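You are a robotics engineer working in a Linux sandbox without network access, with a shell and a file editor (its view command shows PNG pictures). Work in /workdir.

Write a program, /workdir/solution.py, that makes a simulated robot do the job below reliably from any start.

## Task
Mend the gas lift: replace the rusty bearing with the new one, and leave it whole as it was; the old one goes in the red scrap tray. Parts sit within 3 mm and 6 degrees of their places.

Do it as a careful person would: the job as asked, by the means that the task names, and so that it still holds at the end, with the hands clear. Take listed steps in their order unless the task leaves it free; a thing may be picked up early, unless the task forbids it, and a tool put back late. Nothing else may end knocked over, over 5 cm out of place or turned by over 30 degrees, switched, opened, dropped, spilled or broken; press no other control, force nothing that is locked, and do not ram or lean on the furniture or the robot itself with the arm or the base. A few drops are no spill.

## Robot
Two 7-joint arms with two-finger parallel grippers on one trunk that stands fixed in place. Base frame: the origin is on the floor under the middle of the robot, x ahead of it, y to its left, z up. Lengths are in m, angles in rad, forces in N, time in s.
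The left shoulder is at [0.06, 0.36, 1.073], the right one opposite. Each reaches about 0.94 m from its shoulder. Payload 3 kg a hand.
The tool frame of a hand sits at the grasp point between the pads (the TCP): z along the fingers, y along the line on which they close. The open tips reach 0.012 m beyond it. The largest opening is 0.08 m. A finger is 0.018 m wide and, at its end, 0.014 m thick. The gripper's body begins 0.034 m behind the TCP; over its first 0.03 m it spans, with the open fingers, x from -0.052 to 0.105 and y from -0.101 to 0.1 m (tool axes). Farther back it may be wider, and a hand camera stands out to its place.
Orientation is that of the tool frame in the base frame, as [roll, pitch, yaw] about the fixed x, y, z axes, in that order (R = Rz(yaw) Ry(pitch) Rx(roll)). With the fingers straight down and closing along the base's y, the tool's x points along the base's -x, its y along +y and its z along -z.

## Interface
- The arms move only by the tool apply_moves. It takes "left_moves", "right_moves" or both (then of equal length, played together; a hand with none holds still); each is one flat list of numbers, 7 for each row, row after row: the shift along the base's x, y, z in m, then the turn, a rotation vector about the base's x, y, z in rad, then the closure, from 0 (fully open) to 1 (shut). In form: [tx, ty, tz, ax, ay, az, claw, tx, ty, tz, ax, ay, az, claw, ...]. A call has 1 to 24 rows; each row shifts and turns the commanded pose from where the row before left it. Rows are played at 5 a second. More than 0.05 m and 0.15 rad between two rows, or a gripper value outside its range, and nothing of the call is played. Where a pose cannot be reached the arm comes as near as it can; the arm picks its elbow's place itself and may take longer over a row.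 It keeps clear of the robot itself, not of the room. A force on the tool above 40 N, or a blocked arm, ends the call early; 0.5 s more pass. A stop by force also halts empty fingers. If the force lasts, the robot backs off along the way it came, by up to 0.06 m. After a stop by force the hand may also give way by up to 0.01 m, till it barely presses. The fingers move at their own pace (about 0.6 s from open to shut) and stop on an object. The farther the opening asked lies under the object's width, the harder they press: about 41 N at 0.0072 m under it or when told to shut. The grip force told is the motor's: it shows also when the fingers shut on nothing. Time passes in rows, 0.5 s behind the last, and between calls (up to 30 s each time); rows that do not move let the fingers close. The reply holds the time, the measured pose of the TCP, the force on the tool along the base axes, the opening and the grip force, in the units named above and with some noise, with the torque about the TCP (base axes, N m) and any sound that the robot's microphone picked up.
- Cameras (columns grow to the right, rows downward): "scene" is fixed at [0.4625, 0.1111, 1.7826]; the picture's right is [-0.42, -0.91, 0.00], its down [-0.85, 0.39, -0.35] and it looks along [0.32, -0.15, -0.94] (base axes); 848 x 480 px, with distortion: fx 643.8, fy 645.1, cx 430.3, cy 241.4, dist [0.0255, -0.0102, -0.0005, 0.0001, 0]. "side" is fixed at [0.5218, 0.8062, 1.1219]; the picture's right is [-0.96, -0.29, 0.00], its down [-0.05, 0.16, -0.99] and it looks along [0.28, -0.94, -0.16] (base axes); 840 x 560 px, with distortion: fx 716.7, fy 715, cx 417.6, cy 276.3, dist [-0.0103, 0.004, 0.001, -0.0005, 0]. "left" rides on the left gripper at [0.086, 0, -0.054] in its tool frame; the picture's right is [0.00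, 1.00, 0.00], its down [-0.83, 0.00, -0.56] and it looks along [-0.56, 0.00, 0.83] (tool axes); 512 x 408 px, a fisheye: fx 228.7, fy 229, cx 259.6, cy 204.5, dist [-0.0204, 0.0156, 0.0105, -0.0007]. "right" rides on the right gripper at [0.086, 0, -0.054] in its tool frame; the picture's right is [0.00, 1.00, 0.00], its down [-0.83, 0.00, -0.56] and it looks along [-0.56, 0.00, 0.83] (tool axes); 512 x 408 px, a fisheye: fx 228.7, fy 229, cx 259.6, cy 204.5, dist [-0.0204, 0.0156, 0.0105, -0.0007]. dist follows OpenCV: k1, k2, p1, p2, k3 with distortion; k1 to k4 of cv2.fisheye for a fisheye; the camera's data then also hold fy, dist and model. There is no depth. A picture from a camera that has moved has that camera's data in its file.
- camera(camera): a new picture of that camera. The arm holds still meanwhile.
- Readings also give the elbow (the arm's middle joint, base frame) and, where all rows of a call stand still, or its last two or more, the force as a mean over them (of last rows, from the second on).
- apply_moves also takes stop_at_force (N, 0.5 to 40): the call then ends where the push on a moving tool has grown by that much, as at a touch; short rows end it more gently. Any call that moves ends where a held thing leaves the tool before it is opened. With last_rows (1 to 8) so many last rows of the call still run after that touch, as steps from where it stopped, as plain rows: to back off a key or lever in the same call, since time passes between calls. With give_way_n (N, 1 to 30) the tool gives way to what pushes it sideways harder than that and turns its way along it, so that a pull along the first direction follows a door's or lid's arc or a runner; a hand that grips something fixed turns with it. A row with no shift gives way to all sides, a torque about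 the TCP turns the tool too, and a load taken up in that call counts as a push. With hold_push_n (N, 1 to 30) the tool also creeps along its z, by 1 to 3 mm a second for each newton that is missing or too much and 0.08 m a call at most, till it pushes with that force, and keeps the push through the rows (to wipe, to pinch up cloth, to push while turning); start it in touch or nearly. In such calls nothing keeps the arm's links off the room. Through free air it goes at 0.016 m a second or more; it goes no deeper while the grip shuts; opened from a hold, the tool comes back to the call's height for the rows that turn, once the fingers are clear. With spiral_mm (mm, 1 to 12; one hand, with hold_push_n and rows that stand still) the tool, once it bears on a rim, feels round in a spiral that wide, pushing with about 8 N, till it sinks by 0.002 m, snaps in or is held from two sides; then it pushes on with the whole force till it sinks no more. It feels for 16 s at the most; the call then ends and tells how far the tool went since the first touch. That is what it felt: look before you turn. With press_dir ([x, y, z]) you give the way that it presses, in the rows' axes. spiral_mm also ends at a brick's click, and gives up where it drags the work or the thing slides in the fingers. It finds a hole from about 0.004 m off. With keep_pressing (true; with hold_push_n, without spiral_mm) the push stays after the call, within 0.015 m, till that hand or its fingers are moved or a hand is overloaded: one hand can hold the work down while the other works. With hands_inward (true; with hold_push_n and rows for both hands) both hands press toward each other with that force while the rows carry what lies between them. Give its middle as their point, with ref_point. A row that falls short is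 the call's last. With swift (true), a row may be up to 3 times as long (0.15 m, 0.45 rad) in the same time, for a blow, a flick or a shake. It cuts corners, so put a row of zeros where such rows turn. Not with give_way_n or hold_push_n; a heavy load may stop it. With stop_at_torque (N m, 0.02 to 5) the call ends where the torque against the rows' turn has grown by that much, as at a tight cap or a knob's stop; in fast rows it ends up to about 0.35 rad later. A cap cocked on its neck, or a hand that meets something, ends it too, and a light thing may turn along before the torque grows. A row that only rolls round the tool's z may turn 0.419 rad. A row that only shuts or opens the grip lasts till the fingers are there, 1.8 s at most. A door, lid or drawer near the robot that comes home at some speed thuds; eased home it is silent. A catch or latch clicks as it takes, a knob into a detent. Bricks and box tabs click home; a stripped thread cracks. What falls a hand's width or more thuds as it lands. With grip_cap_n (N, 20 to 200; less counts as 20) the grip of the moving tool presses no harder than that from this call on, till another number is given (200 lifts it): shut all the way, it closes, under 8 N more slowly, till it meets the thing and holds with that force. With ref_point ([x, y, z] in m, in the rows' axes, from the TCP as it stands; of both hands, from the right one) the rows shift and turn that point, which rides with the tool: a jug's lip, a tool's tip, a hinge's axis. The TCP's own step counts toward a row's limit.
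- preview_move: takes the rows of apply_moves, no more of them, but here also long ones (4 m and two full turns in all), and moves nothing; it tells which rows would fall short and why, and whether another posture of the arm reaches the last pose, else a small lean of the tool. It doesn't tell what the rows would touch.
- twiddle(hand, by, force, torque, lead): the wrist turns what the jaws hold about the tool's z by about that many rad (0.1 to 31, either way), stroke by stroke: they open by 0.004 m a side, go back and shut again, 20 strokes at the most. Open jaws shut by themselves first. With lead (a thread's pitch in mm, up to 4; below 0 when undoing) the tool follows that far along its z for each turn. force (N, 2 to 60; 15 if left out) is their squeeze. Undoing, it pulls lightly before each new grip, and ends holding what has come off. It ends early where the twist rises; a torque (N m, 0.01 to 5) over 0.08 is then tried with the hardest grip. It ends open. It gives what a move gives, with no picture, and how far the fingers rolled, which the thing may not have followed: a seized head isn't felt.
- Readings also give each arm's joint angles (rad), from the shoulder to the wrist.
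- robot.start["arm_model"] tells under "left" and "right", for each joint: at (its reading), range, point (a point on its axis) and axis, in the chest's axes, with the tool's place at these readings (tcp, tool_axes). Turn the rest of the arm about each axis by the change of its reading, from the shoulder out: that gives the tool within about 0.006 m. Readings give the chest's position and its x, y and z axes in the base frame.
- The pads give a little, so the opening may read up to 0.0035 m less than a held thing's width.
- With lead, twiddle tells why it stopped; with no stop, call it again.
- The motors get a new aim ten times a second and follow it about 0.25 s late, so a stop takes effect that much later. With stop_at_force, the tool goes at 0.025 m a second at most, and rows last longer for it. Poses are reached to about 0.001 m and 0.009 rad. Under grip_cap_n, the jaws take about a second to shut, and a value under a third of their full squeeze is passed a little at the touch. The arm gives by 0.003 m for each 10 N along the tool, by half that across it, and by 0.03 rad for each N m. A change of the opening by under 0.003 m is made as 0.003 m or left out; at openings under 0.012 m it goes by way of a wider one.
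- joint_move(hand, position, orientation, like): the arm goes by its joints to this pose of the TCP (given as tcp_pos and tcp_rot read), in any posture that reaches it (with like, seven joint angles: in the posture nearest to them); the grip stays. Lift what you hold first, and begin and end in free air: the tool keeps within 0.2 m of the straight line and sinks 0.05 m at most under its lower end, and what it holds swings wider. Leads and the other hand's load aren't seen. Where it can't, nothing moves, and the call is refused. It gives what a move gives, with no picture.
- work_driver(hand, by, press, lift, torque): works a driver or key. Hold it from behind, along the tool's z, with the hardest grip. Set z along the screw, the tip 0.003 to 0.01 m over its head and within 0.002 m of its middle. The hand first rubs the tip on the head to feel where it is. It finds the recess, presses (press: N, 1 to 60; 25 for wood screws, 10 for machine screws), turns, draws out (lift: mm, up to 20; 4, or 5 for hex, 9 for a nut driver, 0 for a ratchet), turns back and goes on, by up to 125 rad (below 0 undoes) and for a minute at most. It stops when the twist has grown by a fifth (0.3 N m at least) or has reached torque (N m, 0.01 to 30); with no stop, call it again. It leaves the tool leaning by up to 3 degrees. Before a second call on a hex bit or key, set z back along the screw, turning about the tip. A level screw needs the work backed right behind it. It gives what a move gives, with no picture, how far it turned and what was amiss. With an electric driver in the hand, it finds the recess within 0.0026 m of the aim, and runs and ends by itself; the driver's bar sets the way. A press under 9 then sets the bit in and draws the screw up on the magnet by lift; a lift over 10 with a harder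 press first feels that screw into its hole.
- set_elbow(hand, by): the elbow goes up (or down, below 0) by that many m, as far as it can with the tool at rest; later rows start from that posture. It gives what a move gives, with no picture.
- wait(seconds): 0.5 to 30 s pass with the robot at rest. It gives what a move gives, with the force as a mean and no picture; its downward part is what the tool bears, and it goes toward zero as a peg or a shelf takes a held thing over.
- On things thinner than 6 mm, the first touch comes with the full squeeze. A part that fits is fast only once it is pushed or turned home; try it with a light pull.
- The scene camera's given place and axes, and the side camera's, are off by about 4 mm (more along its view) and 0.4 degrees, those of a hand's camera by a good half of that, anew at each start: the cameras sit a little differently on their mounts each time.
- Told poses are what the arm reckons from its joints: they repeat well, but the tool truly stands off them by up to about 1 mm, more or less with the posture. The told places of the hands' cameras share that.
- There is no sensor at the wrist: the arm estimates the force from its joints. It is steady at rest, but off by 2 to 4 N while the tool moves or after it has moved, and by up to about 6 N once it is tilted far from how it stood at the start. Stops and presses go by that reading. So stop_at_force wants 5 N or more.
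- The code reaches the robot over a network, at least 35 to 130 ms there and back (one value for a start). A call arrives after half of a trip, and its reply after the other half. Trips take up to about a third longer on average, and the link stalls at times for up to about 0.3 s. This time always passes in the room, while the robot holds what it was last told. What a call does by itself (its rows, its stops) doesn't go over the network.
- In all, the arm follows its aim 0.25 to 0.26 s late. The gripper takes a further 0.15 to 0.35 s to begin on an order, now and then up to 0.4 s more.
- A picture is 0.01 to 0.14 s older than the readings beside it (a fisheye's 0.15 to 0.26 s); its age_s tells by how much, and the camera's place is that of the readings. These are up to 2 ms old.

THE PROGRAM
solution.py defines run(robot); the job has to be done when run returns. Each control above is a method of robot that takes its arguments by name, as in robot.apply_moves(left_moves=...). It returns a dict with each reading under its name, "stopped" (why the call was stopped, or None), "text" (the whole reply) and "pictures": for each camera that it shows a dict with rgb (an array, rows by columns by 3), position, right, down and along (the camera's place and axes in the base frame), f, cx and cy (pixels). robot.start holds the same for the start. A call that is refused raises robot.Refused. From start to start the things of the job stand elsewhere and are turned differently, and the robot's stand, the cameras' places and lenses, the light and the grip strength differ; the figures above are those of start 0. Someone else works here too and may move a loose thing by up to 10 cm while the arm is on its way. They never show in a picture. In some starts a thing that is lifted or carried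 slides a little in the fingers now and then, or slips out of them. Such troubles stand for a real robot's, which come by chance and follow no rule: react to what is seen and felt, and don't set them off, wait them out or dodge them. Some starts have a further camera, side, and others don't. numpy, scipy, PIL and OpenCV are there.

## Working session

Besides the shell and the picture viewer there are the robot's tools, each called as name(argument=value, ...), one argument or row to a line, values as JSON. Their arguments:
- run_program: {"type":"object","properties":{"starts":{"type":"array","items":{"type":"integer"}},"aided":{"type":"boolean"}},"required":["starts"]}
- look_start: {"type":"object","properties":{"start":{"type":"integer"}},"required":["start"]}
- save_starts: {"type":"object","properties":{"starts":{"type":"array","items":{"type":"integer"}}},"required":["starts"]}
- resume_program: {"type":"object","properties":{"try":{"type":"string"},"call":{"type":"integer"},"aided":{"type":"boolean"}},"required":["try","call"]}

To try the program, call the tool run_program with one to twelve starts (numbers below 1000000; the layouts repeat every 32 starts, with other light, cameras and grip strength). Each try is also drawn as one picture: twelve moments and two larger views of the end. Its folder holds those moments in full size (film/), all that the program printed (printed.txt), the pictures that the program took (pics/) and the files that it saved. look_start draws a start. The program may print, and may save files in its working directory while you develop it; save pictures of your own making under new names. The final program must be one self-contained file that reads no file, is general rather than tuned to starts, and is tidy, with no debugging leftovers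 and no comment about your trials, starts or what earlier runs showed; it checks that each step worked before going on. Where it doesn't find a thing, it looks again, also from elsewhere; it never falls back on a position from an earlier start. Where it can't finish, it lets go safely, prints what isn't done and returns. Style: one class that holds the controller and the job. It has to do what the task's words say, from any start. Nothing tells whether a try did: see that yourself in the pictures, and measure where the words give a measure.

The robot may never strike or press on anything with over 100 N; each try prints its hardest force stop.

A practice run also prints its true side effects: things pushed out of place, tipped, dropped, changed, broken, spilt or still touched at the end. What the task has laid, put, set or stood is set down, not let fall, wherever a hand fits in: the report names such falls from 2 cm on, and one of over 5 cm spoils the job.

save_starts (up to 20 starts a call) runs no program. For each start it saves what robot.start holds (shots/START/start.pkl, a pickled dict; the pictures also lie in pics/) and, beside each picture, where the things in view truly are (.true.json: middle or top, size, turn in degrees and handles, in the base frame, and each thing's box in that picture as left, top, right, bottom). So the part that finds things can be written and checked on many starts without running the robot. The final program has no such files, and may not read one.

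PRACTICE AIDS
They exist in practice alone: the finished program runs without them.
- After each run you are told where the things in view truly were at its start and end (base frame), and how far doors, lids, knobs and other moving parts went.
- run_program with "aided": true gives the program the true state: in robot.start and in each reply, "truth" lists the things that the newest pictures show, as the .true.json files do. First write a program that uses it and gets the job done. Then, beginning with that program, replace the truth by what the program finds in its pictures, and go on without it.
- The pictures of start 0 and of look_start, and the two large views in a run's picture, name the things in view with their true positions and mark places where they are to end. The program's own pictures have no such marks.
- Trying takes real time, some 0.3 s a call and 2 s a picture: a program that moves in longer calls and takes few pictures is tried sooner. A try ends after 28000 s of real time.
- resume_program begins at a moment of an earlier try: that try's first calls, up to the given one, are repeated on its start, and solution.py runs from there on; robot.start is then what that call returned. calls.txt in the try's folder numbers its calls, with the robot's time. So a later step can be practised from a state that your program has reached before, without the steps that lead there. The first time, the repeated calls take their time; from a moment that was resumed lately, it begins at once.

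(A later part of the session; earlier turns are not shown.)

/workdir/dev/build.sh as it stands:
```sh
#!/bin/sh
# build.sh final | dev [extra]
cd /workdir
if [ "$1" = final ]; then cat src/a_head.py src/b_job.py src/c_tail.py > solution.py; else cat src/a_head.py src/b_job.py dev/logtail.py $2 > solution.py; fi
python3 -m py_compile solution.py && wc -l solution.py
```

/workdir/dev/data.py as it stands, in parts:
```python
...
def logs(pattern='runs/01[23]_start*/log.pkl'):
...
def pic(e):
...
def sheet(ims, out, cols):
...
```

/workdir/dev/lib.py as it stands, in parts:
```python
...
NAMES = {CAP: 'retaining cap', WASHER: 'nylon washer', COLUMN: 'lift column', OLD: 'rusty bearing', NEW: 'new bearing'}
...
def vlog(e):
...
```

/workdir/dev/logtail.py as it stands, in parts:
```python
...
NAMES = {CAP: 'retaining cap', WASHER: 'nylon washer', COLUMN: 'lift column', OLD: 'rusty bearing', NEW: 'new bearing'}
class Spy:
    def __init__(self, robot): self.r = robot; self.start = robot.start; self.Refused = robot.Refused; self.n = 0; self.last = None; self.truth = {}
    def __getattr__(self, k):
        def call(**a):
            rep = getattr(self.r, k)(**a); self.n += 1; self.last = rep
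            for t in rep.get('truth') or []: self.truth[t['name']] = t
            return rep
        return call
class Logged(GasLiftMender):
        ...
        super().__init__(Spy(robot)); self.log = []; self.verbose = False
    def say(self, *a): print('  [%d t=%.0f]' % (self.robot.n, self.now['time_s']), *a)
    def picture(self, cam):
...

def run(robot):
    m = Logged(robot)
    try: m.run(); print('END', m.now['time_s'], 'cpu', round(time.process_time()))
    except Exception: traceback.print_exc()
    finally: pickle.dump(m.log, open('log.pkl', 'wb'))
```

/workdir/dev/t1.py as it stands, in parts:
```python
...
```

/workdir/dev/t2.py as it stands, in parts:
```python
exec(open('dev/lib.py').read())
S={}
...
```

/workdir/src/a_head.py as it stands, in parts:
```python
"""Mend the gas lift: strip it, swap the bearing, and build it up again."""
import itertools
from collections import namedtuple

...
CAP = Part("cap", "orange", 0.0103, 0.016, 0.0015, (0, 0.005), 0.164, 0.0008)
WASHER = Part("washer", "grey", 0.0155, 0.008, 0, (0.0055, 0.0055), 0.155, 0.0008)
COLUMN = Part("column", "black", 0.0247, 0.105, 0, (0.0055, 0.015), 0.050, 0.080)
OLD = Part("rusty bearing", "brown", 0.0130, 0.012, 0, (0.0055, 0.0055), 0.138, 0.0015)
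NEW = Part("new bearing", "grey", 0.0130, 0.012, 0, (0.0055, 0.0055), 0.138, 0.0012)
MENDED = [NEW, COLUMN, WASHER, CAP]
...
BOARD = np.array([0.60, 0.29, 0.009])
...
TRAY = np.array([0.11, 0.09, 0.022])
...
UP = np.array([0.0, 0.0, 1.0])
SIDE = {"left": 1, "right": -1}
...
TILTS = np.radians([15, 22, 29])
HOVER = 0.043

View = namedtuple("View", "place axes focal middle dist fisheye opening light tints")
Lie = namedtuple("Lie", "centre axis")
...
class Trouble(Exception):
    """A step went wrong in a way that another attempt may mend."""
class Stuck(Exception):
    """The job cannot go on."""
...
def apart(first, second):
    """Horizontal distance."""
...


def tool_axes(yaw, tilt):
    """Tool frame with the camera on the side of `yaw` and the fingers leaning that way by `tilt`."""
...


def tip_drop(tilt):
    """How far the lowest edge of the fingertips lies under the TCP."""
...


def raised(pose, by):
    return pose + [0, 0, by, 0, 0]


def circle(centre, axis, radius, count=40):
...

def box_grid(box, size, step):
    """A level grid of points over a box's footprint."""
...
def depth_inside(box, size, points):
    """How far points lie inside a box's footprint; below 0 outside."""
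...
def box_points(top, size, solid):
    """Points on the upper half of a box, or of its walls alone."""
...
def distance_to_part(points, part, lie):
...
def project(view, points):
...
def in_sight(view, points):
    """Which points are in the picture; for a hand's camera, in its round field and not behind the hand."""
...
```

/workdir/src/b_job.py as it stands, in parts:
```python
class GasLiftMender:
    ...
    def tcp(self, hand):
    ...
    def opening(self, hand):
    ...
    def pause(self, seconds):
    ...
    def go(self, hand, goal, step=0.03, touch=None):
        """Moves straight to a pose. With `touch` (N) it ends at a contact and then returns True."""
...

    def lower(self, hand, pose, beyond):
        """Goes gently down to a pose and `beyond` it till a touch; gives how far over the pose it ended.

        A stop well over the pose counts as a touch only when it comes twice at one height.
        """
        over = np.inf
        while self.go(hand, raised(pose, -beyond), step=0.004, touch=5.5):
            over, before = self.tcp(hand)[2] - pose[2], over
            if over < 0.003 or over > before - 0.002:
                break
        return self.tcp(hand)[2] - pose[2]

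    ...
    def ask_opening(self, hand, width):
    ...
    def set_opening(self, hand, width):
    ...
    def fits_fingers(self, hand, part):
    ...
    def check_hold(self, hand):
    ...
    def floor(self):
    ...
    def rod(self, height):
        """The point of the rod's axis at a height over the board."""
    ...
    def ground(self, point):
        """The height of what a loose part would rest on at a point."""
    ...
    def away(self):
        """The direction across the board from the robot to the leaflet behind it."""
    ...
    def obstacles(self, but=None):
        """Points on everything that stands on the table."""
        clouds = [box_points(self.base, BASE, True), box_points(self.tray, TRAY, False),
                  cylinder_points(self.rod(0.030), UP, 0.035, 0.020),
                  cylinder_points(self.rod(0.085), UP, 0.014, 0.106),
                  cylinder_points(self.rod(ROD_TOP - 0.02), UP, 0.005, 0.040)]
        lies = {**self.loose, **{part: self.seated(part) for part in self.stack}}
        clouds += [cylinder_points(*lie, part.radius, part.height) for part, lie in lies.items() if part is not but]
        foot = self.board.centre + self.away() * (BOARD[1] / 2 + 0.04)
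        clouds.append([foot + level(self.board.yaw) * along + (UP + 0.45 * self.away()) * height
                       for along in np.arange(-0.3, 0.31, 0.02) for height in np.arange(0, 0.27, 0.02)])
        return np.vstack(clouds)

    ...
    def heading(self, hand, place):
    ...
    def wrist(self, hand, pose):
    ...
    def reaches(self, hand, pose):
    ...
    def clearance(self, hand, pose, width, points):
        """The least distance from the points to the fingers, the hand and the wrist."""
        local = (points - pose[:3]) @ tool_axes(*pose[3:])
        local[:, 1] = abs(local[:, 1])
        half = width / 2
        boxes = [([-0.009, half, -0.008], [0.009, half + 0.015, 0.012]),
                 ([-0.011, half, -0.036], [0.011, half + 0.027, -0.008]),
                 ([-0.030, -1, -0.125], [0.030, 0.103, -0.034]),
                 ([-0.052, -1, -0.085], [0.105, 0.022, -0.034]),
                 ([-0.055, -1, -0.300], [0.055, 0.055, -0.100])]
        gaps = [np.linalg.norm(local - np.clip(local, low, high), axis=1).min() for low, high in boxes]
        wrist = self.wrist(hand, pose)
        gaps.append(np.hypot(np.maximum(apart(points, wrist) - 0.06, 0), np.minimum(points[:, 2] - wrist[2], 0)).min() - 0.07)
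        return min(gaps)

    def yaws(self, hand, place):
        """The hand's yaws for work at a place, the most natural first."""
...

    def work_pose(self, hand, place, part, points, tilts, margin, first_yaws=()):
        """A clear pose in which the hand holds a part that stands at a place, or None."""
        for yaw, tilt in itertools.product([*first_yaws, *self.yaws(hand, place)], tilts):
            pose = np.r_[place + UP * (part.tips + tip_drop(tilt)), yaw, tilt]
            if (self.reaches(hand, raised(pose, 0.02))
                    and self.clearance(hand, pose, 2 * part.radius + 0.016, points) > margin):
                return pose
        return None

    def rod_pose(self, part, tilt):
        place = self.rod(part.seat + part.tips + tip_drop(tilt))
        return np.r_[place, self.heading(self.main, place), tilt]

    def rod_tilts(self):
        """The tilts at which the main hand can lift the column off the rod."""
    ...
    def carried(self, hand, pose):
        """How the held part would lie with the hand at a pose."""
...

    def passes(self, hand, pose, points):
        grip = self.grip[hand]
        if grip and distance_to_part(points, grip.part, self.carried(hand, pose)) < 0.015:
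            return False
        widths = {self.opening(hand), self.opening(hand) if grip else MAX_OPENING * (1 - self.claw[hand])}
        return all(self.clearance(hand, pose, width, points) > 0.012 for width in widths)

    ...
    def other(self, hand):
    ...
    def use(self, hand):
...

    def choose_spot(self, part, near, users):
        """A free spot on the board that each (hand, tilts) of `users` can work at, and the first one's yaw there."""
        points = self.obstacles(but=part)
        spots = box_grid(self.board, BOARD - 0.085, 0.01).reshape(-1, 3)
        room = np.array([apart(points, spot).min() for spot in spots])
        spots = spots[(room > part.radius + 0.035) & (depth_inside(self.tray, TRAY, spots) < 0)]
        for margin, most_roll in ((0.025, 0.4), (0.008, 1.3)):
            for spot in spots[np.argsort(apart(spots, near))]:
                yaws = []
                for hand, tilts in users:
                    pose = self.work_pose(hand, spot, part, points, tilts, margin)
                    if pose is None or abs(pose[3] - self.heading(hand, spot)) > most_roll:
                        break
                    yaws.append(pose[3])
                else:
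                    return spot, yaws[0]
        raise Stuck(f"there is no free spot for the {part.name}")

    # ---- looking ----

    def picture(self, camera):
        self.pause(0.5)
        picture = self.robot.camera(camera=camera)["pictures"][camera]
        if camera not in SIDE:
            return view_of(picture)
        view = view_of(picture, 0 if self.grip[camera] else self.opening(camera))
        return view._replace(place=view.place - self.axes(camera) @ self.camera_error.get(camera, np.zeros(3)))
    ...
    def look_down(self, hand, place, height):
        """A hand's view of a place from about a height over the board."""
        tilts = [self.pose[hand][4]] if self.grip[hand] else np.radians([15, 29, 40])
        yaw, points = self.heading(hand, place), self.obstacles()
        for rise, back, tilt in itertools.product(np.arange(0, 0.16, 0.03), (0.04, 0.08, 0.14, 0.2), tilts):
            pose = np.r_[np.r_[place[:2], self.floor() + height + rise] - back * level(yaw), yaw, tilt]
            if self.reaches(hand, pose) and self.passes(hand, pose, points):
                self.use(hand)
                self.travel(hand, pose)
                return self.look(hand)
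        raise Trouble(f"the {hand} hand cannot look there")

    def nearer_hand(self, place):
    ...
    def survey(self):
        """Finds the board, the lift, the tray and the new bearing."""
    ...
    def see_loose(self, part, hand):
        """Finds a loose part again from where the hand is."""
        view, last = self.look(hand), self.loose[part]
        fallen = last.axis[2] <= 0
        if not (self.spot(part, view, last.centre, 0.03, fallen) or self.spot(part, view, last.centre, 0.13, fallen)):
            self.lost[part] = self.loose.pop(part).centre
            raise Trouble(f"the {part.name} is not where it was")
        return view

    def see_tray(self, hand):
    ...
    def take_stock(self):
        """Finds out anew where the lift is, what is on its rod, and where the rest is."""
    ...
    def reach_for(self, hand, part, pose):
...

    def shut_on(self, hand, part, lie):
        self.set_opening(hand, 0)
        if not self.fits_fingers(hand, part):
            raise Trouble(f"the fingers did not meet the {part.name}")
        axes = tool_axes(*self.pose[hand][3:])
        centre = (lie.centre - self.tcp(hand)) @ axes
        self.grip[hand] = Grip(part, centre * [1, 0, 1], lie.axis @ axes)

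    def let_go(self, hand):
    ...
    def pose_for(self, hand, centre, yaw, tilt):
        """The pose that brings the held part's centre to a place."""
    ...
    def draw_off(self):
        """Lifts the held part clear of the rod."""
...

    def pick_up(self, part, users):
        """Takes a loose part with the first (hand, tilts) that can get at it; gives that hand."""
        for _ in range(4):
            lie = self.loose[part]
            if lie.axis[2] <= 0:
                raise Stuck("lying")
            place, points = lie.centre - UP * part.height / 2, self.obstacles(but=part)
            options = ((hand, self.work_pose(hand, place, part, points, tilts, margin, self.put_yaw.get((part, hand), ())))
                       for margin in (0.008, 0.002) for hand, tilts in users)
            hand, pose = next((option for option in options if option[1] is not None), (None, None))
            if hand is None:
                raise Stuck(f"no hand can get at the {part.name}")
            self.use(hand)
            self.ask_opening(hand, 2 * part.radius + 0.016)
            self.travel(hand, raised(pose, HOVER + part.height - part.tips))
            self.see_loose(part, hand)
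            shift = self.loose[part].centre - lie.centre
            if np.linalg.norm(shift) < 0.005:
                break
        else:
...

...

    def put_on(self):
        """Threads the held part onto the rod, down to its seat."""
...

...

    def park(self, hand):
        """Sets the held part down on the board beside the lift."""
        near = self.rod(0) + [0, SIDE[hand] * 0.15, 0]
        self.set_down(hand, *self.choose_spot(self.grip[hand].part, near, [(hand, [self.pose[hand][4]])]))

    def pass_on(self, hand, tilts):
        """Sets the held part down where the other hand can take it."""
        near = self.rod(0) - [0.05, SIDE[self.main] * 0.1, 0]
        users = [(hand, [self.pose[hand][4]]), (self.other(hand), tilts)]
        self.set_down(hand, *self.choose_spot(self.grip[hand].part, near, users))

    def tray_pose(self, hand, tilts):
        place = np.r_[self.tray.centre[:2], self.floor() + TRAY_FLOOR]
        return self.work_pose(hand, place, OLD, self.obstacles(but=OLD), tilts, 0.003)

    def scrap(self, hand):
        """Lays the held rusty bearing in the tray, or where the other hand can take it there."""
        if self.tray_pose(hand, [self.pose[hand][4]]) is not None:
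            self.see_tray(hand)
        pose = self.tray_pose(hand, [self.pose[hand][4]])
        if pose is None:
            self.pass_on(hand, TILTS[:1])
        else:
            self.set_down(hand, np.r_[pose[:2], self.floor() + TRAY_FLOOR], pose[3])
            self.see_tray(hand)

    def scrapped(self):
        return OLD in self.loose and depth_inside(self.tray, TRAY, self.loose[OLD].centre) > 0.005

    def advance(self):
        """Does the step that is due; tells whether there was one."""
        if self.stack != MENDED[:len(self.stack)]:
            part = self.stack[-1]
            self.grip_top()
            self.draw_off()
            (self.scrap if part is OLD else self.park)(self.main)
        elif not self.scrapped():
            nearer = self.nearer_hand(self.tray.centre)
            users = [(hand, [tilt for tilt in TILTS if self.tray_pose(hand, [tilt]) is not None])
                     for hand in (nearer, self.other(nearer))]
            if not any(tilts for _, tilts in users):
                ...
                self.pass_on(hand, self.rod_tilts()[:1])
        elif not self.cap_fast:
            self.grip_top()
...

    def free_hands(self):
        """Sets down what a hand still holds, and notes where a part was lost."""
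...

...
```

```bash
cd /workdir; python3 dev/t1.py | grep NONE | cut -c1-120; python3 - <<'EOF'
a=open('src/a_head.py').read(); b=open('src/b_job.py').read()
def rep(s,old,new):
    assert s.count(old)==1,(s.count(old),old); return s.replace(old,new)
def between(s,start,end,new):
    i=s.index(start); j=s.index(end,i); return s[:i]+new+s[j:]
a=rep(a,"import itertools\n","import contextlib\nimport itertools\n")
a=rep(a,"HOVER = 0.043\n","HOVER = 0.043\n")
a=rep(a,'''def raised(pose, by):''','''def hand_boxes(width):
    """The fingers and then the body of a hand, as boxes in tool axes, mirrored in y."""
    half = width / 2
    return np.array([([-0.009, half, -0.008], [0.009, half + 0.015, 0.012]),
                     ([-0.011, half, -0.036], [0.011, half + 0.027, -0.008]),
                     ([-0.030, -1, -0.125], [0.030, 0.103, -0.034]),
                     ([-0.052, -1, -0.085], [0.105, 0.022, -0.034]),
                     ([-0.055, -1, -0.300], [0.055, 0.055, -0.100])])


def body_bottom(pose):
    """The height of the lowest corner of a hand's body."""
    return pose[2] + (hand_boxes(0)[2:] * tool_axes(*pose[3:])[2]).min(1).sum(1).min()


def tilt_limits(part):
    """The hand's tilts between which it turns a fallen part. A small one topples the rest of the way."""
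    return np.radians([-14, 76] if part is COLUMN else [-19, 38])


def raised(pose, by):''')
b=between(b,"        half = width / 2\n","        wrist = self.wrist(hand, pose)\n",
"        gaps = [np.linalg.norm(local - np.clip(local, *box), axis=1).min() for box in hand_boxes(width)]\n")
b=rep(b,'''        foot = self.board.centre + self.away()''','''        if but in self.loose and depth_inside(self.board, BOARD, self.loose[but].centre) < 0:
            clouds.append(box_points(self.board, BOARD, False))
        foot = self.board.centre + self.away()''')
b=between(b,"    def work_pose(","    def rod_pose(",'''    def grip_poses(self, hand, part, lie, tilts):
        """The poses in which a hand may take a loose part, the best first."""
        place = np.r_[lie.centre[:2], self.ground(lie.centre)]
        yaws, (low, high) = self.yaws(hand, place), tilt_limits(part)
        if lie.axis[2]:
            ways = itertools.product([*self.put_yaw.get((part, hand), ()), *yaws], tilts if lie.axis[2] > 0 else (low, high))
            return [np.r_[place + UP * (part.tips + tip_drop(tilt)), yaw, tilt] for yaw, tilt in ways]
        poses = []
        for side, tilt in ((1, low), (-1, high), (-1, low)):
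            yaw = yaws.min() + (np.arctan2(*side * lie.axis[1::-1]) - yaws.min()) % (2 * np.pi)
            offset = side * lie.axis * 0.025 + UP * 0.018 if part is COLUMN else UP * part.tips
            if yaw < yaws.max():
                poses.append(np.r_[place + offset + UP * tip_drop(tilt), yaw, tilt])
        return poses

    def first_clear(self, hand, poses, part, points, margin):
        """The first of the poses in which a hand has room to open round a part, or None."""
        for pose in poses:
            if (self.reaches(hand, raised(pose, 0.02)) and body_bottom(pose) > self.floor() + 0.002
                    and self.clearance(hand, pose, 2 * part.radius + 0.016, points) > margin):
                return pose
        return None

''')
b=between(b,"    def choose_spot(","    # ---- looking ----",'''    def setting_pose(self, hand, place, yaw):
        """The pose in which the held part, as upright as the hand can turn it, touches the ground at a place."""
        part, _, axis = self.grip[hand]

        def rise(tilt):
            height = tool_axes(yaw, tilt)[2] @ axis
            return abs(height) if part.holes[0] == part.holes[1] else height
        tilt = max([self.pose[hand][4], *tilt_limits(part)], key=rise)
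        under = abs(rise(tilt)) * part.height / 2 + np.sqrt(abs(1 - rise(tilt) ** 2)) * part.radius
        return self.pose_for(hand, np.r_[place[:2], self.ground(place) + under], yaw, tilt)

    def choose_spot(self, hand, near, users=()):
        """The pose for setting the held part down at a free spot where each (hand, tilts) of `users` can take it."""
        part, points = self.grip[hand].part, self.obstacles()
        spots = box_grid(self.board, BOARD - 0.085, 0.01).reshape(-1, 3)
        room = np.array([apart(points, spot).min() for spot in spots])
        spots = spots[(room > part.radius + 0.035) & (depth_inside(self.tray, TRAY, spots) < 0)]
        for margin, most_roll in ((0.025, 0.4), (0.008, 1.3)):
            def first_fit(user, spot, poses):
                natural = (pose for pose in poses if abs(pose[3] - self.heading(user, spot)) < most_roll)
                return self.first_clear(user, natural, part, points, margin)
            for spot in spots[np.argsort(apart(spots, near))]:
                pose = first_fit(hand, spot, (self.setting_pose(hand, spot, yaw) for yaw in self.yaws(hand, spot)[:7]))
                if (pose is not None and distance_to_part(points, part, self.carried(hand, pose)) > 0.03
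                        and all(first_fit(user, spot, self.grip_poses(user, part, Lie(spot, UP), tilts)) is not None
                                for user, tilts in users)):
                    return pose
        raise Stuck(f"there is no free spot for the {part.name}")

''')
b=rep(b,"        fallen = last.axis[2] <= 0\n","        fallen = last.axis[2] < 0.99\n")
b=between(b,"    def pick_up(","    def put_on(",'''    def plan_grip(self, part, users):
        """The first (hand, tilts) of `users` that can get at a loose part, with its pose."""
        points = self.obstacles(but=part)
        for margin, (hand, tilts) in itertools.product((0.008, 0.002), users):
            pose = self.first_clear(hand, self.grip_poses(hand, part, self.loose[part], tilts), part, points, margin)
            if pose is not None:
                return hand, tilts, pose
        raise Stuck(f"no hand can get at the {part.name}")

    def pick_up(self, part, users):
        """Takes a loose part with one of the `users`, or else with any hand that can; gives that hand."""
        for _ in range(4):
            hands = sorted(SIDE, key=lambda hand: apart(self.shoulder[hand], self.loose[part].centre))
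            hand, tilts, pose = self.plan_grip(part, users + [(hand, [*TILTS, *tilt_limits(CAP)]) for hand in hands])
            self.use(hand)
            self.ask_opening(hand, 2 * part.radius + 0.016)
            self.travel(hand, self.hover(part, pose))
            self.see_loose(part, hand)
            for seen in self.grip_poses(hand, part, self.loose[part], tilts):
                if np.linalg.norm((seen - pose)[:3]) < 0.005 and np.abs(seen - pose)[3:].max() < 0.11:
                    self.reach_for(hand, part, seen)
                    self.shut_on(hand, part, self.loose[part])
                    del self.loose[part]
                    self.go(hand, raised(self.pose[hand], 0.025), step=0.01)
                    return hand
        raise Trouble(f"the {part.name} does not stay at one place")

    def hover(self, part, pose):
        """The pose over a loose part from which the hand sees it."""
        return raised(pose, HOVER + part.height - part.tips)

    def set_down(self, hand, pose):
        part, lie = self.grip[hand].part, self.carried(hand, pose)
        self.travel(hand, raised(pose, 0.035))
        if abs(self.lower(hand, pose, 0.016)) > 0.012:
            raise Trouble(f"the {part.name} did not come to rest where it should")
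        self.let_go(hand)
        self.loose[part] = lie
        self.put_yaw[part, hand] = [pose[3]]
        self.go(hand, self.hover(part, pose))
        self.see_loose(part, hand)

''')
b=between(b,"    def park(","    def scrapped(",'''    def park(self, hand):
        """Sets the held part down on the board beside the lift."""
        self.set_down(hand, self.choose_spot(hand, self.rod(0) + [0, SIDE[self.main] * 0.15, 0]))

    def pass_on(self, hand, user):
        """Sets the held part down where a (hand, tilts) can take it."""
        side = SIDE[hand] * 0.15 if user[0] == hand else -SIDE[self.main] * 0.1
        self.set_down(hand, self.choose_spot(hand, self.rod(0) + [-0.05, side, 0], [user]))

    def holds_for(self, hand, users):
        """Whether a hand holds its part upright and as one of the (hand, tilts) of `users` should."""
        pose = self.pose[hand]
        return self.carried(hand, pose).axis[2] > 0.99 and any(
            hand == user and np.isclose(pose[4], tilts).any() for user, tilts in users)

    def tray_pose(self, hand, tilts):
        poses = self.grip_poses(hand, OLD, Lie(self.tray.centre, UP), tilts)
        return self.first_clear(hand, poses, OLD, self.obstacles(but=OLD), 0.003)

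    def tray_users(self):
        """The hands that can work in the tray, the nearer first, each with the tilts at which it can."""
        nearer = self.nearer_hand(self.tray.centre)
        users = [(hand, [tilt for tilt in TILTS if self.tray_pose(hand, [tilt]) is not None])
                 for hand in (nearer, self.other(nearer))]
        if not any(tilts for _, tilts in users):
            raise Stuck("no hand can get at the tray")
        return [user for user in users if user[1]]

    def scrap(self, hand):
        """Lays the held rusty bearing in the tray, or where it can be taken to go there."""
        if self.holds_for(hand, self.tray_users()):
            self.see_tray(hand)
        if self.holds_for(hand, self.tray_users()):
            yaw = self.tray_pose(hand, [self.pose[hand][4]])[3]
            self.set_down(hand, self.setting_pose(hand, self.tray.centre, yaw))
            self.see_tray(hand)
        else:
            self.pass_on(hand, self.tray_users()[0])

''')
b=between(b,"            nearer = self.nearer_hand(self.tray.centre)\n            users = [(hand, [tilt for tilt in TILTS if self.tray_pose(hand, [tilt]) is not None])\n                     for hand","        elif not self.cap_fast:",'''            self.scrap(self.pick_up(OLD, self.tray_users()))
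        elif self.stack != MENDED:
            user = self.main, self.rod_tilts()
            hand = self.pick_up(MENDED[len(self.stack)], [user])
            if self.holds_for(hand, [user]):
                self.put_on()
            else:
                self.pass_on(hand, user)
''')
b=b[:b.index("    def free_hands(")]+'''    def free(self, hand):
        """Sets down what a hand still holds, or notes where it lost it."""
        grip = self.grip[hand]
        if grip and self.fits_fingers(hand, grip.part):
            if apart(self.tcp(hand), self.base.centre) < 0.02:
                self.draw_off()
            self.park(hand)
        elif grip:
            self.grip[hand] = None
            self.lost[grip.part] = self.tcp(hand)
            self.cap_fast = False
        if self.claw[hand] == 1:
            self.set_opening(hand, self.opening(hand) + 0.014)

    def free_in_place(self, hand):
        """Lowers what a hand holds till it rests on something, and lets go."""
        if self.grip[hand]:
            self.lower(hand, raised(self.pose[hand], self.floor() - self.pose[hand][2]), 0)
            self.let_go(hand)

    def work(self):
        self.survey()
        troubles, upset = 0, NEW in self.lost
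        for _ in range(80):
            try:
                if upset:
                    self.pause(1.5)
                    for hand in SIDE:
                        self.free(hand)
                    self.take_stock()
                    upset = False
                if not self.advance():
                    return
            except Trouble as trouble:
                troubles, upset = troubles + 1, True
                if troubles > 14:
                    raise
                print(f"Trying again: {trouble}")
        raise Stuck("the steps do not come to an end")

    def undone(self):
        tasks = [f"putting the {part.name} on" for height, part in enumerate(MENDED)
                 if self.stack[:height + 1] != MENDED[:height + 1]]
        tasks += ["pressing the cap home"] * (not self.cap_fast)
        tasks += ["scrapping the rusty bearing"] * (not self.scrapped())
        return ", ".join(tasks) or "the last check"

    def run(self):
        failures = Stuck, Trouble, self.robot.Refused
        try:
            self.work()
            print("The gas lift is mended, and the rusty bearing is in the tray.")
        except failures as reason:
            print(f"Giving up: {reason}. Not done: {self.undone()}.")
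        for step, hand in itertools.product((self.free, self.free_in_place, self.rest), SIDE):
            with contextlib.suppress(*failures):
                step(hand)
'''
b=rep(b,'''        raise Trouble(f"the {hand} hand cannot look there")''','''        raise Trouble(f"the {hand} hand cannot look there")''')
b=rep(b,"    def passes(self, hand, pose, points):","    def passes(self, hand, pose, points, margin=0.012):")
b=rep(b,"self.carried(hand, pose)) < 0.015:","self.carried(hand, pose)) < margin + 0.003:")
b=rep(b,"width, points) > 0.012 for width in widths)","width, points) > margin for width in widths)")
b=rep(b,"and self.passes(hand, pose, points):\n                self.use(hand)","and self.passes(hand, pose, points, 0.025):\n                self.use(hand)")
open('src/a_head.py','w').write(a); open('src/b_job.py','w').write(b)

t=open('dev/logtail.py').read()
t=rep(t,"    def say(self, *a): print('  [%d t=%.0f]' % (self.robot.n, self.now['time_s']), *a)",
"    def say(self, *a): print('  [%d t=%.0f]' % (self.robot.n, self.now['time_s']), *a, file=EVENTS, flush=True)\n"
"    def free(self, hand):\n        if hand == 'left': self.say('FREE', {h: g and g.part.name for h, g in self.grip.items()}, self.tcp('left'), self.tcp('right'))\n        super().free(hand)\n"
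"    def shut_on(self, hand, part, lie):\n        self.say('shut', hand, part.name, self.pose[hand][:3], np.degrees(self.pose[hand][3:]).round()); super().shut_on(hand, part, lie)\n"
"    def set_down(self, hand, pose):\n        self.say('set_down', hand, pose[:3], np.degrees(pose[3:]).round()); super().set_down(hand, pose)\n"
"    def lower(self, hand, pose, beyond):\n        n = self.robot.n; o = super().lower(hand, pose, beyond); self.say('lower %.1f calls %d' % (o*1000, self.robot.n - n)); return o")
t=rep(t,"class Spy:","EVENTS = open('events.txt', 'w')\n_print = print\ndef print(*a, **k):\n    _print(*a, **k)\n    if 'file' not in k: _print('>>', *a, file=EVENTS, flush=True)\nclass Spy:")
t=rep(t,"def run(robot):\n    m = Logged(robot)","Job = Logged\ndef run(robot):\n    m = Job(robot)")
open('dev/logtail.py','w').write(t)
EOF
cat > dev/drop.py <<'EOF'

class Dropper(Logged):
    """Dev only: opens the hand in mid-carry to make fallen parts."""
    def __init__(self, robot):
        super().__init__(robot)
        seed = int(abs(robot.start['left_tcp_pos'][0])*1e4 + robot.start['pictures']['scene']['rgb'][::40, ::40].sum())
        self.rng = np.random.default_rng(seed); self.todo = list(DROPS)
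    def travel(self, hand, goal):
        g = self.grip[hand]
        if g and self.todo and g.part is self.todo[0] and self.carried(hand, self.pose[hand]).axis[2] > .99 and apart(goal, self.pose[hand]) > .05:
            self.todo.pop(0)
            mid = self.pose[hand] + (goal - self.pose[hand]) * self.rng.uniform(.6, 1); mid[2] = goal[2] + self.rng.uniform(0, HEIGHT)
            mid[4] += self.rng.choice([-1, 1]) * self.rng.uniform(*LEAN)
            super().travel(hand, mid)
            self.set_opening(hand, self.opening(hand) + .012); self.pause(1); self.set_opening(hand, 0)
            print('DROPPED', g.part.name, mid.round(3)); self.check_hold(hand)
        super().travel(hand, goal)
Job = Dropper
EOF
printf 'DROPS = [CAP, COLUMN]\nHEIGHT = 0.04\nLEAN = (0.35, 0.6)\n' > /tmp/cfg.py; cat dev/drop.py /tmp/cfg.py > /tmp/x.py; dev/build.sh dev /tmp/x.py; python3 -m pyflakes solution.py 2>&1 | head
```

```text
shot16 -8240.5 -8851.4 746.0 y-89.8 NONE                          -1.8   3.5  -0.3 y  0.2    
1262 solution.py
python3.13: No module named pyflakes
```

```bash
cd /workdir; sed 's#src/a_head.py#/tmp/src_before_fix/a_head.py#' dev/t1.py > /tmp/t1old.py; python3 /tmp/t1old.py | grep NONE | cut -c1-120
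```

```text
shot16 -8240.5 -8851.4 746.0 y-89.8 NONE                          -1.8   3.5  -0.3 y  0.2    
```

run_program(
  starts=[14,15,16,17,18,19],
  aided=true,
)

```text
start 14: the program ran to its end; ended at 181 s after 106 calls; force stops 0; side effects: none; picture: runs/016_start14/film.png
truly, at the start (base frame, m): clamped gas cylinder middle [0.704, -0.011, 0.834], turned -62.0 degrees; new bearing middle [0.659, -0.165, 0.755], turned -177.0 degrees; lift column middle [0.704, -0.011, 0.851], turned -62.0 degrees; nylon washer middle [0.704, -0.011, 0.908], turned -62.0 degrees; retaining cap middle [0.704, -0.011, 0.921], turned -62.0 degrees; red scrap tray top [0.735, -0.217, 0.753], turned -92.0 degrees
truly, at the end (base frame, m): clamped gas cylinder middle [0.704, -0.011, 0.834], turned -62.0 degrees; rubber bumper middle [0.705, -0.011, 0.875], turned -62.0 degrees; brass spacer middle [0.705, -0.011, 0.885], turned -62.0 degrees; new bearing middle [0.659, -0.165, 0.755], turned -177.0 degrees; lift column middle [0.594, 0.074, 0.773], turned 73.0 degrees; nylon washer middle [0.862, 0.194, 0.753], turned -126.0 degrees; retaining cap middle [0.77, 0.11, 0.759], turned 70.0 degrees; rusty bearing middle [0.705, -0.011, 0.893], turned -62.0 degrees; red scrap tray top [0.735, -0.217, 0.753], turned -92.0 degrees
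DROPPED cap [ 0.708  0.086  0.82  -0.569  0.79 ]
Trying again: the cap has left the fingers
DROPPED column [ 0.651  0.129  0.883 -0.367  0.803]
Trying again: the column has left the fingers
Giving up: the column is not to be found. Not done: putting the new bearing on, putting the column on, putting the washer on, putting the cap on, pressing the cap home, scrapping the rusty bearing.
END 181.0 cpu 5

start 15: the program ran to its end; ended at 256 s after 161 calls; force stops 0; side effects: none; picture: runs/016_start15/film.png
truly, at the start (base frame, m): clamped gas cylinder middle [0.738, 0.072, 0.834], turned -107.0 degrees; new bearing middle [0.662, -0.047, 0.755], turned -89.0 degrees; lift column middle [0.738, 0.072, 0.851], turned -107.0 degrees; nylon washer middle [0.738, 0.072, 0.908], turned -107.0 degrees; retaining cap middle [0.738, 0.072, 0.921], turned -107.0 degrees; red scrap tray top [0.773, -0.111, 0.753], turned -89.0 degrees
truly, at the end (base frame, m): clamped gas cylinder middle [0.738, 0.072, 0.834], turned -107.0 degrees; rubber bumper middle [0.737, 0.072, 0.875], turned -108.0 degrees; new bearing middle [0.737, 0.072, 0.893], turned -95.0 degrees; lift column middle [0.784, 0.163, 0.774], turned -110.0 degrees; nylon washer middle [0.733, 0.224, 0.753], turned -111.0 degrees; retaining cap middle [0.919, 0.194, 0.748], turned 58.0 degrees; rusty bearing middle [0.772, -0.109, 0.759], turned -109.0 degrees; red scrap tray top [0.773, -0.11, 0.753], turned -89.0 degrees
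DROPPED cap [ 0.735  0.216  0.83  -0.458  0.645]
Trying again: the cap has left the fingers
DROPPED column [ 0.782  0.159  0.897 -0.272  0.855]
Trying again: the column has left the fingers
Giving up: no hand can get at the column. Not done: putting the column on, putting the washer on, putting the cap on, pressing the cap home.
END 256.3 cpu 5

start 16: the program ran to its end; ended at 200 s after 120 calls; force stops 0; side effects: none; picture: runs/016_start16/film.png
truly, at the start (base frame, m): clamped gas cylinder middle [0.794, 0.168, 0.834], turned -100.0 degrees; new bearing middle [0.729, 0.042, 0.755], turned 5.0 degrees; lift column middle [0.794, 0.168, 0.851], turned -100.0 degrees; nylon washer middle [0.794, 0.168, 0.908], turned -100.0 degrees; retaining cap middle [0.794, 0.168, 0.921], turned -100.0 degrees; red scrap tray top [0.693, -0.079, 0.753], turned 31.0 degrees
truly, at the end (base frame, m): clamped gas cylinder middle [0.794, 0.168, 0.834], turned -100.0 degrees; rubber bumper middle [0.794, 0.168, 0.875], turned -99.0 degrees; new bearing middle [0.729, 0.042, 0.755], turned 5.0 degrees; lift column middle [0.705, 0.361, 0.801], turned -89.0 degrees; nylon washer middle [0.801, 0.348, 0.753], turned -100.0 degrees; retaining cap middle [0.732, 0.313, 0.757], turned -50.0 degrees; rusty bearing middle [0.794, 0.168, 0.893], turned -99.0 degrees; red scrap tray top [0.693, -0.079, 0.753], turned 31.0 degrees
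DROPPED cap [ 0.784  0.296  0.809 -0.297 -0.245]
Trying again: the cap has left the fingers
Trying again: the left arm fell short
Trying again: the left arm fell short
Trying again: the left arm fell short
Trying again: the left arm fell short
Trying again: the left arm fell short
Trying again: the left arm fell short
Trying again: the left arm fell short
Trying again: the left arm fell short
Trying again: the left arm fell short
Trying again: the left arm fell short
Trying again: the left arm fell short
Trying again: the left arm fell short
Trying again: the left arm fell short
Giving up: the left arm fell short. Not done: putting the new bearing on, putting the column on, putting the washer on, putting the cap on, pressing the cap home, scrapping the rusty bearing.
END 199.5 cpu 5

start 17: the program ran to its end; ended at 501 s after 293 calls; force stops 0; side effects: none; picture: runs/016_start17/film.png
truly, at the start (base frame, m): clamped gas cylinder middle [0.803, 0.122, 0.834], turned -75.0 degrees; new bearing middle [0.766, 0.009, 0.755], turned 60.0 degrees; lift column middle [0.803, 0.122, 0.851], turned -75.0 degrees; nylon washer middle [0.803, 0.122, 0.908], turned -75.0 degrees; retaining cap middle [0.803, 0.122, 0.921], turned -75.0 degrees; red scrap tray top [0.706, -0.118, 0.753], turned -104.0 degrees
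truly, at the end (base frame, m): clamped gas cylinder middle [0.803, 0.122, 0.834], turned -75.0 degrees; new bearing middle [0.803, 0.122, 0.893], turned -18.0 degrees; lift column middle [0.78, 0.394, 0.774], turned -87.0 degrees; nylon washer middle [0.795, 0.419, 0.744], turned -72.0 degrees; retaining cap middle [0.915, 0.247, 0.759], turned -159.0 degrees; rusty bearing middle [0.706, -0.117, 0.759], turned -99.0 degrees; red scrap tray top [0.706, -0.118, 0.753], turned -104.0 degrees
DROPPED cap [ 0.803  0.219  0.822 -0.349  0.76 ]
Trying again: the cap has left the fingers
DROPPED column [ 0.745  0.232  0.916 -0.182 -0.208]
Trying again: the column has left the fingers
Trying again: the new bearing is not at its seat
Trying again: the board is not in the picture
Trying again: the column is not where it was
Trying again: the column is not where it was
Trying again: the column is not where it was
Trying again: the left arm fell short
Trying again: the left arm fell short
Trying again: the left arm fell short
Trying again: the left arm fell short
Trying again: the left arm fell short
Trying again: the left arm fell short
Trying again: the left arm fell short
Giving up: the left arm fell short. Not done: putting the column on, putting the washer on, putting the cap on, pressing the cap home.
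END 501.1 cpu 19

start 18: the program ran to its end; ended at 310 s after 194 calls; force stops 0; side effects: none; picture: runs/016_start18/film.png
truly, at the start (base frame, m): clamped gas cylinder middle [0.772, 0.072, 0.834], turned -98.0 degrees; new bearing middle [0.66, -0.145, 0.755], turned 70.0 degrees; lift column middle [0.772, 0.072, 0.851], turned -98.0 degrees; nylon washer middle [0.772, 0.072, 0.908], turned -98.0 degrees; retaining cap middle [0.772, 0.072, 0.921], turned -98.0 degrees; red scrap tray top [0.755, -0.127, 0.753], turned -89.0 degrees
truly, at the end (base frame, m): clamped gas cylinder middle [0.772, 0.073, 0.834], turned -98.0 degrees; new bearing middle [0.772, 0.073, 0.893], turned 84.0 degrees; lift column middle [0.772, 0.073, 0.851], turned -97.0 degrees; nylon washer middle [0.771, 0.072, 0.908], turned -96.0 degrees; retaining cap middle [0.826, 0.157, 0.759], turned -139.0 degrees; rusty bearing middle [0.754, -0.125, 0.759], turned -101.0 degrees; red scrap tray top [0.756, -0.127, 0.753], turned -89.0 degrees
DROPPED cap [ 0.769  0.193  0.806 -0.447  0.709]
Trying again: the cap has left the fingers
Trying again: stopped in row 1 (left hand): the held thing left the tool; the commanded pose is now the measured one
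Giving up: no hand can get at the cap. Not done: putting the cap on, pressing the cap home.
END 310.1 cpu 4

start 19: the program ran to its end; ended at 1122 s after 615 calls; force stops 10, the hardest at 48 N; side effects: none; picture: runs/016_start19/film.png
truly, at the start (base frame, m): clamped gas cylinder middle [0.691, 0.077, 0.834], turned -86.0 degrees; new bearing middle [0.722, -0.104, 0.755], turned 12.0 degrees; lift column middle [0.691, 0.077, 0.851], turned -86.0 degrees; nylon washer middle [0.691, 0.077, 0.908], turned -86.0 degrees; retaining cap middle [0.691, 0.077, 0.921], turned -86.0 degrees; red scrap tray top [0.718, -0.21, 0.753], turned 147.0 degrees; scrap tray middle [0.718, -0.21, 0.76], turned 147.0 degrees; gas lift parts board middle [0.734, 0.004, 0.744], turned -90.0 degrees
truly, at the end (base frame, m): clamped gas cylinder middle [0.691, 0.077, 0.834], turned -86.0 degrees; new bearing middle [0.691, 0.077, 0.893], turned -35.0 degrees; lift column middle [0.691, 0.077, 0.851], turned -90.0 degrees; nylon washer middle [0.691, 0.077, 0.908], turned -86.0 degrees; retaining cap middle [0.681, 0.234, 0.757], turned 77.0 degrees; rusty bearing middle [0.717, -0.21, 0.759], turned -53.0 degrees; red scrap tray top [0.718, -0.21, 0.753], turned 147.0 degrees
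DROPPED cap [ 0.689  0.225  0.819 -0.463  0.704]
Trying again: the cap has left the fingers
DROPPED column [ 0.772  0.242  0.881 -0.166  0.67 ]
Trying again: the column has left the fingers
Trying again: stopped in row 1 (left hand): the force on the tool passed its limit at 40 N (the readings are from after the stop); the commanded pose is now the measured one
Trying again: stopped in row 1 (left hand): the force on the tool passed its limit at 41 N (the readings are from after the stop); the commanded pose is now the measured one
Trying again: stopped in row 11 (left hand): the force on the tool passed its limit at 40 N (the readings are from after the stop); the commanded pose is now the measured one
Trying again: the cap does not hold
Trying again: the cap does not come off
Trying again: stopped in row 1 (left hand): the force on the tool passed its limit at 48 N (the readings are from after the stop); the commanded pose is now the measured one
Trying again: the cap does not go onto the rod
Trying again: stopped in row 1 (left hand): the force on the tool passed its limit at 41 N (the readings are from after the stop); the commanded pose is now the measured one
Trying again: stopped in row 1 (left hand): the force on the tool passed its limit at 40 N (the readings are from after the stop); the commanded pose is now the measured one
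Trying again: stopped in row 1 (left hand): the force on the tool passed its limit at 42 N (the readings are from after the stop); the commanded pose is now the measured one
Trying again: stopped in row 11 (left hand): the force on the tool passed its limit at 40 N (the readings are from after the stop); the commanded pose is now the measured one
Trying again: stopped in row 1 (left hand): the force on the tool passed its limit at 40 N (the readings are from after the stop); the commanded pose is now the measured one
Giving up: stopped in row 1 (left hand): the force on the tool passed its limit at 42 N (the readings are from after the stop); the commanded pose is now the measured one. Not done: putting the cap on, pressing the cap home.
END 1121.8 cpu 12
```

```bash
cd /workdir; for s in 14 15 18; do echo == $s; sed -n '/DROPPED/,$p' runs/016_start$s/events.txt | grep -v -e lower -e on_rod -e ' tray ' | cut -c1-170 | head -34; done
```

```text
== 14
>> DROPPED cap [ 0.708  0.086  0.82  -0.569  0.79 ]
>> Trying again: the cap has left the fingers
  [31 t=55] FREE {'left': 'cap', 'right': None} [0.7087 0.0868 0.8198] [ 0.4197 -0.4405  1.0917]
  [45 t=75] spot cap 0.1 True [0.59, 0.57, 0.46] [0.7697 0.1103 0.7598] [-0.94  0.35  0.  ] err [-0.3  0.3  0.8] tilt 90
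  [51 t=84] shut left washer [ 0.706  -0.0122  0.9192] [-30.  15.]
  [53 t=87] set_down left [0.7095 0.1368 0.7641] [-34.  15.]
  [60 t=97] spot washer 0.03 True [0.72] [0.7094 0.1369 0.7535] [0. 0. 1.] err [ 1.4 -1.1  0.5] tilt 0
  [66 t=108] shut left column [ 0.706  -0.0122  0.8934] [-30.  15.]
  [68 t=114] set_down left [0.6388 0.1599 0.8428] [-19.  15.]
>> DROPPED column [ 0.651  0.129  0.883 -0.367  0.803]
>> Trying again: the column has left the fingers
  [74 t=126] FREE {'left': 'column', 'right': None} [0.652  0.1293 0.8825] [ 0.4198 -0.4406  1.0916]
  [88 t=147] spot column 0.1 False [0.19, 0.22, 0.22]
>> Giving up: the column is not to be found. Not done: putting the new bearing on, putting the column on, putting the washer on, putting the cap on, pressing the cap home
  [105 t=178] FREE {'left': None, 'right': None} [0.4219 0.4399 1.0922] [ 0.6797 -0.1601  1.1215]
>> END 181.0 cpu 5
== 15
>> DROPPED cap [ 0.735  0.216  0.83  -0.458  0.645]
>> Trying again: the cap has left the fingers
  [31 t=51] FREE {'left': 'cap', 'right': None} [0.7348 0.2155 0.8292] [ 0.4199 -0.4391  1.0922]
  [45 t=71] spot cap 0.1 True [0.71, 0.7, 0.61] [0.8349 0.1269 0.7591] [-0.79  0.61  0.  ] err [-1.1  0.9  0.1] tilt 90
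  [51 t=79] shut left washer [0.7382 0.0713 0.9185] [-23.  15.]
  [53 t=83] set_down left [0.734  0.2242 0.7641] [-26.  15.]
  [60 t=93] spot washer 0.03 True [0.74] [0.7332 0.2234 0.7528] [0. 0. 1.] err [ 0.2 -0.6 -0.2] tilt 0
  [66 t=102] shut left column [0.7382 0.0713 0.8927] [-23.  15.]
  [68 t=108] set_down left [0.8055 0.2055 0.8421] [-12.  15.]
>> DROPPED column [ 0.782  0.159  0.897 -0.272  0.855]
>> Trying again: the column has left the fingers
  [75 t=119] FREE {'left': 'column', 'right': None} [0.7817 0.1586 0.8966] [ 0.42   -0.4392  1.0922]
  [89 t=137] spot column 0.1 True [0.56, 0.56, 0.08] [0.7845 0.1635 0.7735] [ 0.94 -0.34  0.  ] err [ 0.5  0.5 -0.5] tilt 90
  [97 t=151] spot cap 0.1 True [0.72, 0.59, 0.57] [0.9203 0.1945 0.7478] [0. 0. 1.] err [ 1.3  0.5 -0.2] tilt 180
  [103 t=160] shut left rusty bearing [0.7382 0.0713 0.9022] [-23.  15.]
  [105 t=163] set_down left [ 0.6676 -0.1334  0.7637] [-24.  15.]
  [112 t=174] spot rusty bearing 0.03 True [0.8] [ 0.6673 -0.1342  0.7548] [0. 0. 1.] err [ 0.3 -0.2 -0.2] tilt 0
  [118 t=186] cal right [ 3.1482 -2.3983 -4.7999]
  [122 t=192] spot rusty bearing 0.03 True [0.79] [ 0.6681 -0.1334  0.7548] [0. 0. 1.] err [ 1.1  0.6 -0.2] tilt 0
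  [124 t=197] shut right rusty bearing [ 0.6681 -0.1334  0.7642] [20. 15.]
  [130 t=204] set_down right [ 0.7729 -0.111   0.7679] [19. 15.]
  [137 t=212] spot rusty bearing 0.03 True [0.68] [ 0.7727 -0.1085  0.7588] [0. 0. 1.] err [ 0.7  0.5 -0.2] tilt 0
  [147 t=230] spot new bearing 0.03 True [0.72] [ 0.6628 -0.0467  0.7548] [0. 0. 1.] err [ 0.8  0.3 -0.2] tilt 0
  [149 t=234] shut left new bearing [ 0.6628 -0.0467  0.7639] [-19.  15.]
  [151 t=237] put_on new bearing [-2.4 -0.   9.4]
  [155 t=248] left [0.738  0.0708 0.9056] F [1.4, 2.0, -0.1] [] SPIRAL it sank and bears again, or is held from two sides; the comm 
>> Giving up: no hand can get at the column. Not done: putting the column on, putting the washer on, putting the cap on, pressing the cap home.
  [159 t=252] FREE {'left': None, 'right': None} [0.738  0.0705 0.9584] [ 0.4202 -0.4385  1.0941]
>> END 256.3 cpu 5
== 18
>> DROPPED cap [ 0.769  0.193  0.806 -0.447  0.709]
>> Trying again: the cap has left the fingers
  [31 t=50] FREE {'left': 'cap', 'right': None} [0.7687 0.1934 0.806 ] [ 0.4195 -0.4399  1.0922]
  [45 t=69] spot cap 0.1 True [0.67, 0.66, 0.52] [0.8268 0.1576 0.759 ] [-0.68  0.73  0.  ] err [ 0.8  0.6 -0. ] tilt 90
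  [51 t=77] shut left washer [0.7732 0.0721 0.9184] [-22.  15.]
  [53 t=81] set_down left [0.769  0.2178 0.7631] [-26.  15.]
  [60 t=92] spot washer 0.03 True [0.72] [0.769  0.2182 0.7527] [0. 0. 1.] err [ 1.   0.2 -0.3] tilt 0
  [66 t=101] shut left column [0.7732 0.0721 0.8926] [-22.  15.]
  [68 t=106] set_down left [0.7987 0.2878 0.8428] [-6. 15.]
  [69 t=107] left [0.7744 0.0719 1.0387] F [-0.3, -0.9, -1.3] []  the held thing left the tool; the commanded pose is now the  
>> Trying again: stopped in row 1 (left hand): the held thing left the tool; the commanded pose is now the measured one
  [70 t=109] FREE {'left': 'column', 'right': None} [0.7744 0.0719 1.0387] [ 0.4196 -0.4396  1.0922]
  [89 t=136] shut left column [0.7732 0.0721 0.8926] [-22.  15.]
  [91 t=142] set_down left [0.7975 0.2879 0.8419] [-6. 15.]
  [98 t=152] spot column 0.03 True [0.7] [0.7984 0.2896 0.8012] [0. 0. 1.] err [1.4 0.6 0.2] tilt 0
  [104 t=161] shut left rusty bearing [0.7732 0.0721 0.9021] [-22.  15.]
  [106 t=164] set_down left [ 0.6491 -0.0314  0.7638] [-19.  15.]
  [113 t=174] spot rusty bearing 0.03 True [0.81] [ 0.6501 -0.0294  0.7547] [0. 0. 1.] err [ 1.1 -0.4 -0.3] tilt 0
  [119 t=186] cal right [-0.8449 -2.4617 -0.9099]
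  [123 t=191] spot rusty bearing 0.03 True [0.74] [ 0.6496 -0.0282  0.7547] [0. 0. 1.] err [ 0.6  0.8 -0.3] tilt 0
  [125 t=196] shut right rusty bearing [ 0.6496 -0.0282  0.7641] [29. 15.]
  [131 t=203] set_down right [ 0.7556 -0.1262  0.7674] [19. 15.]
  [138 t=211] spot rusty bearing 0.03 True [0.61] [ 0.7549 -0.1243  0.7587] [0. 0. 1.] err [ 0.9  0.7 -0.3] tilt 0
  [148 t=229] spot new bearing 0.03 True [0.71] [ 0.6602 -0.1452  0.7547] [0. 0. 1.] err [ 0.2 -0.2 -0.3] tilt 0
  [150 t=233] shut left new bearing [ 0.6602 -0.1452  0.7638] [-40.  15.]
  [152 t=236] put_on new bearing [-1.7 -0.  10.4]
  [156 t=248] left [0.7722 0.0725 0.9063] F [0.6, -0.8, -0.1] [] SPIRAL it sank and bears again, or is held from two sides; the comm 
  [164 t=256] spot column 0.03 True [0.68] [0.7984 0.2897 0.8012] [0. 0. 1.] err [1.4 0.7 0.2] tilt 0
  [166 t=261] shut left column [0.7984 0.2897 0.8426] [-6. 15.]
  [168 t=264] put_on column [-11.3  -0.   39.7]
  [180 t=286] spot washer 0.03 True [0.77] [0.7692 0.2184 0.7527] [0. 0. 1.] err [ 1.2 -0.6 -0.3] tilt 0
  [182 t=290] shut left washer [0.7692 0.2184 0.7634] [-26.  15.]
  [184 t=292] put_on washer [-2.7  0.  10.1]
  [188 t=302] left [0.7724 0.0724 0.9179] F [0.8, -0.7, 0.1] [] SPIRAL it sank and bears again, or is held from two sides; the comm 
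```

```bash
cd /workdir; cat > dev/fallen.py <<'EOF'
exec(open('dev/lib.py').read())
def fallen_views(pattern):
    for r,L in logs(pattern):
        for i,e in enumerate(L):
            if not e['state']['board']: continue
            for part in (CAP,COLUMN,NEW,OLD,WASHER):
                t=e['truth'].get(NAMES[part])
                if t and t['tilt']>45 and (t['tilt']<135 or part in(CAP,COLUMN)):
                    try: v=vlog(e)
                    except Trouble: continue
                    c=np.array(t['centre'])
                    if in_sight(v,c[None])[0]: yield r,i,e,part,t,v
def cut(e,v,c,rad,size=220):
    px=project(v,np.vstack([circle(c,UP,rad),c+UP*rad*.6])); lo,hi=px.min(0),px.max(0); m=(lo+hi)/2; w=(hi-lo).max()/2; s=size/(2*w)
    return cv2.warpAffine(pic(e)['rgb'],np.array([[s,0,-(m[0]-w)*s],[0,s,-(m[1]-w)*s]]),(size,size),flags=cv2.INTER_CUBIC)
def label(im,t): cv2.putText(im,t,(2,12),0,.4,(255,255,0),1); return im
EOF
cat > /tmp/q.py <<'EOF'
exec(open('dev/fallen.py').read())
ims=[];seen=set()
for r,i,e,part,t,v in fallen_views('runs/016*/log.pkl'):
    if part is not COLUMN: continue
    d=np.linalg.norm(v.place-t['centre']); key=(r,e['cam'],tuple(np.round(t['centre'],2)),round(d*10))
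    if key in seen or (d>.42 and e['cam']!='scene'): continue
    seen.add(key); ims.append(label(cut(e,v,np.array(t['centre']),.085),f"{r[9:]} #{i} {e['cam']} {d:.2f}"))
print(len(ims),t); sheet(ims[:28],'v/a.png',7)
EOF
python3 /tmp/q.py
```

```text
11 {'name': 'retaining cap', 'centre': [0.681, 0.234, 0.757], 'size': [0.021, 0.02, 0.016], 'yaw': 77.0, 'tilt': 180, 'foot_top_z': [0.749, 0.765]}
```

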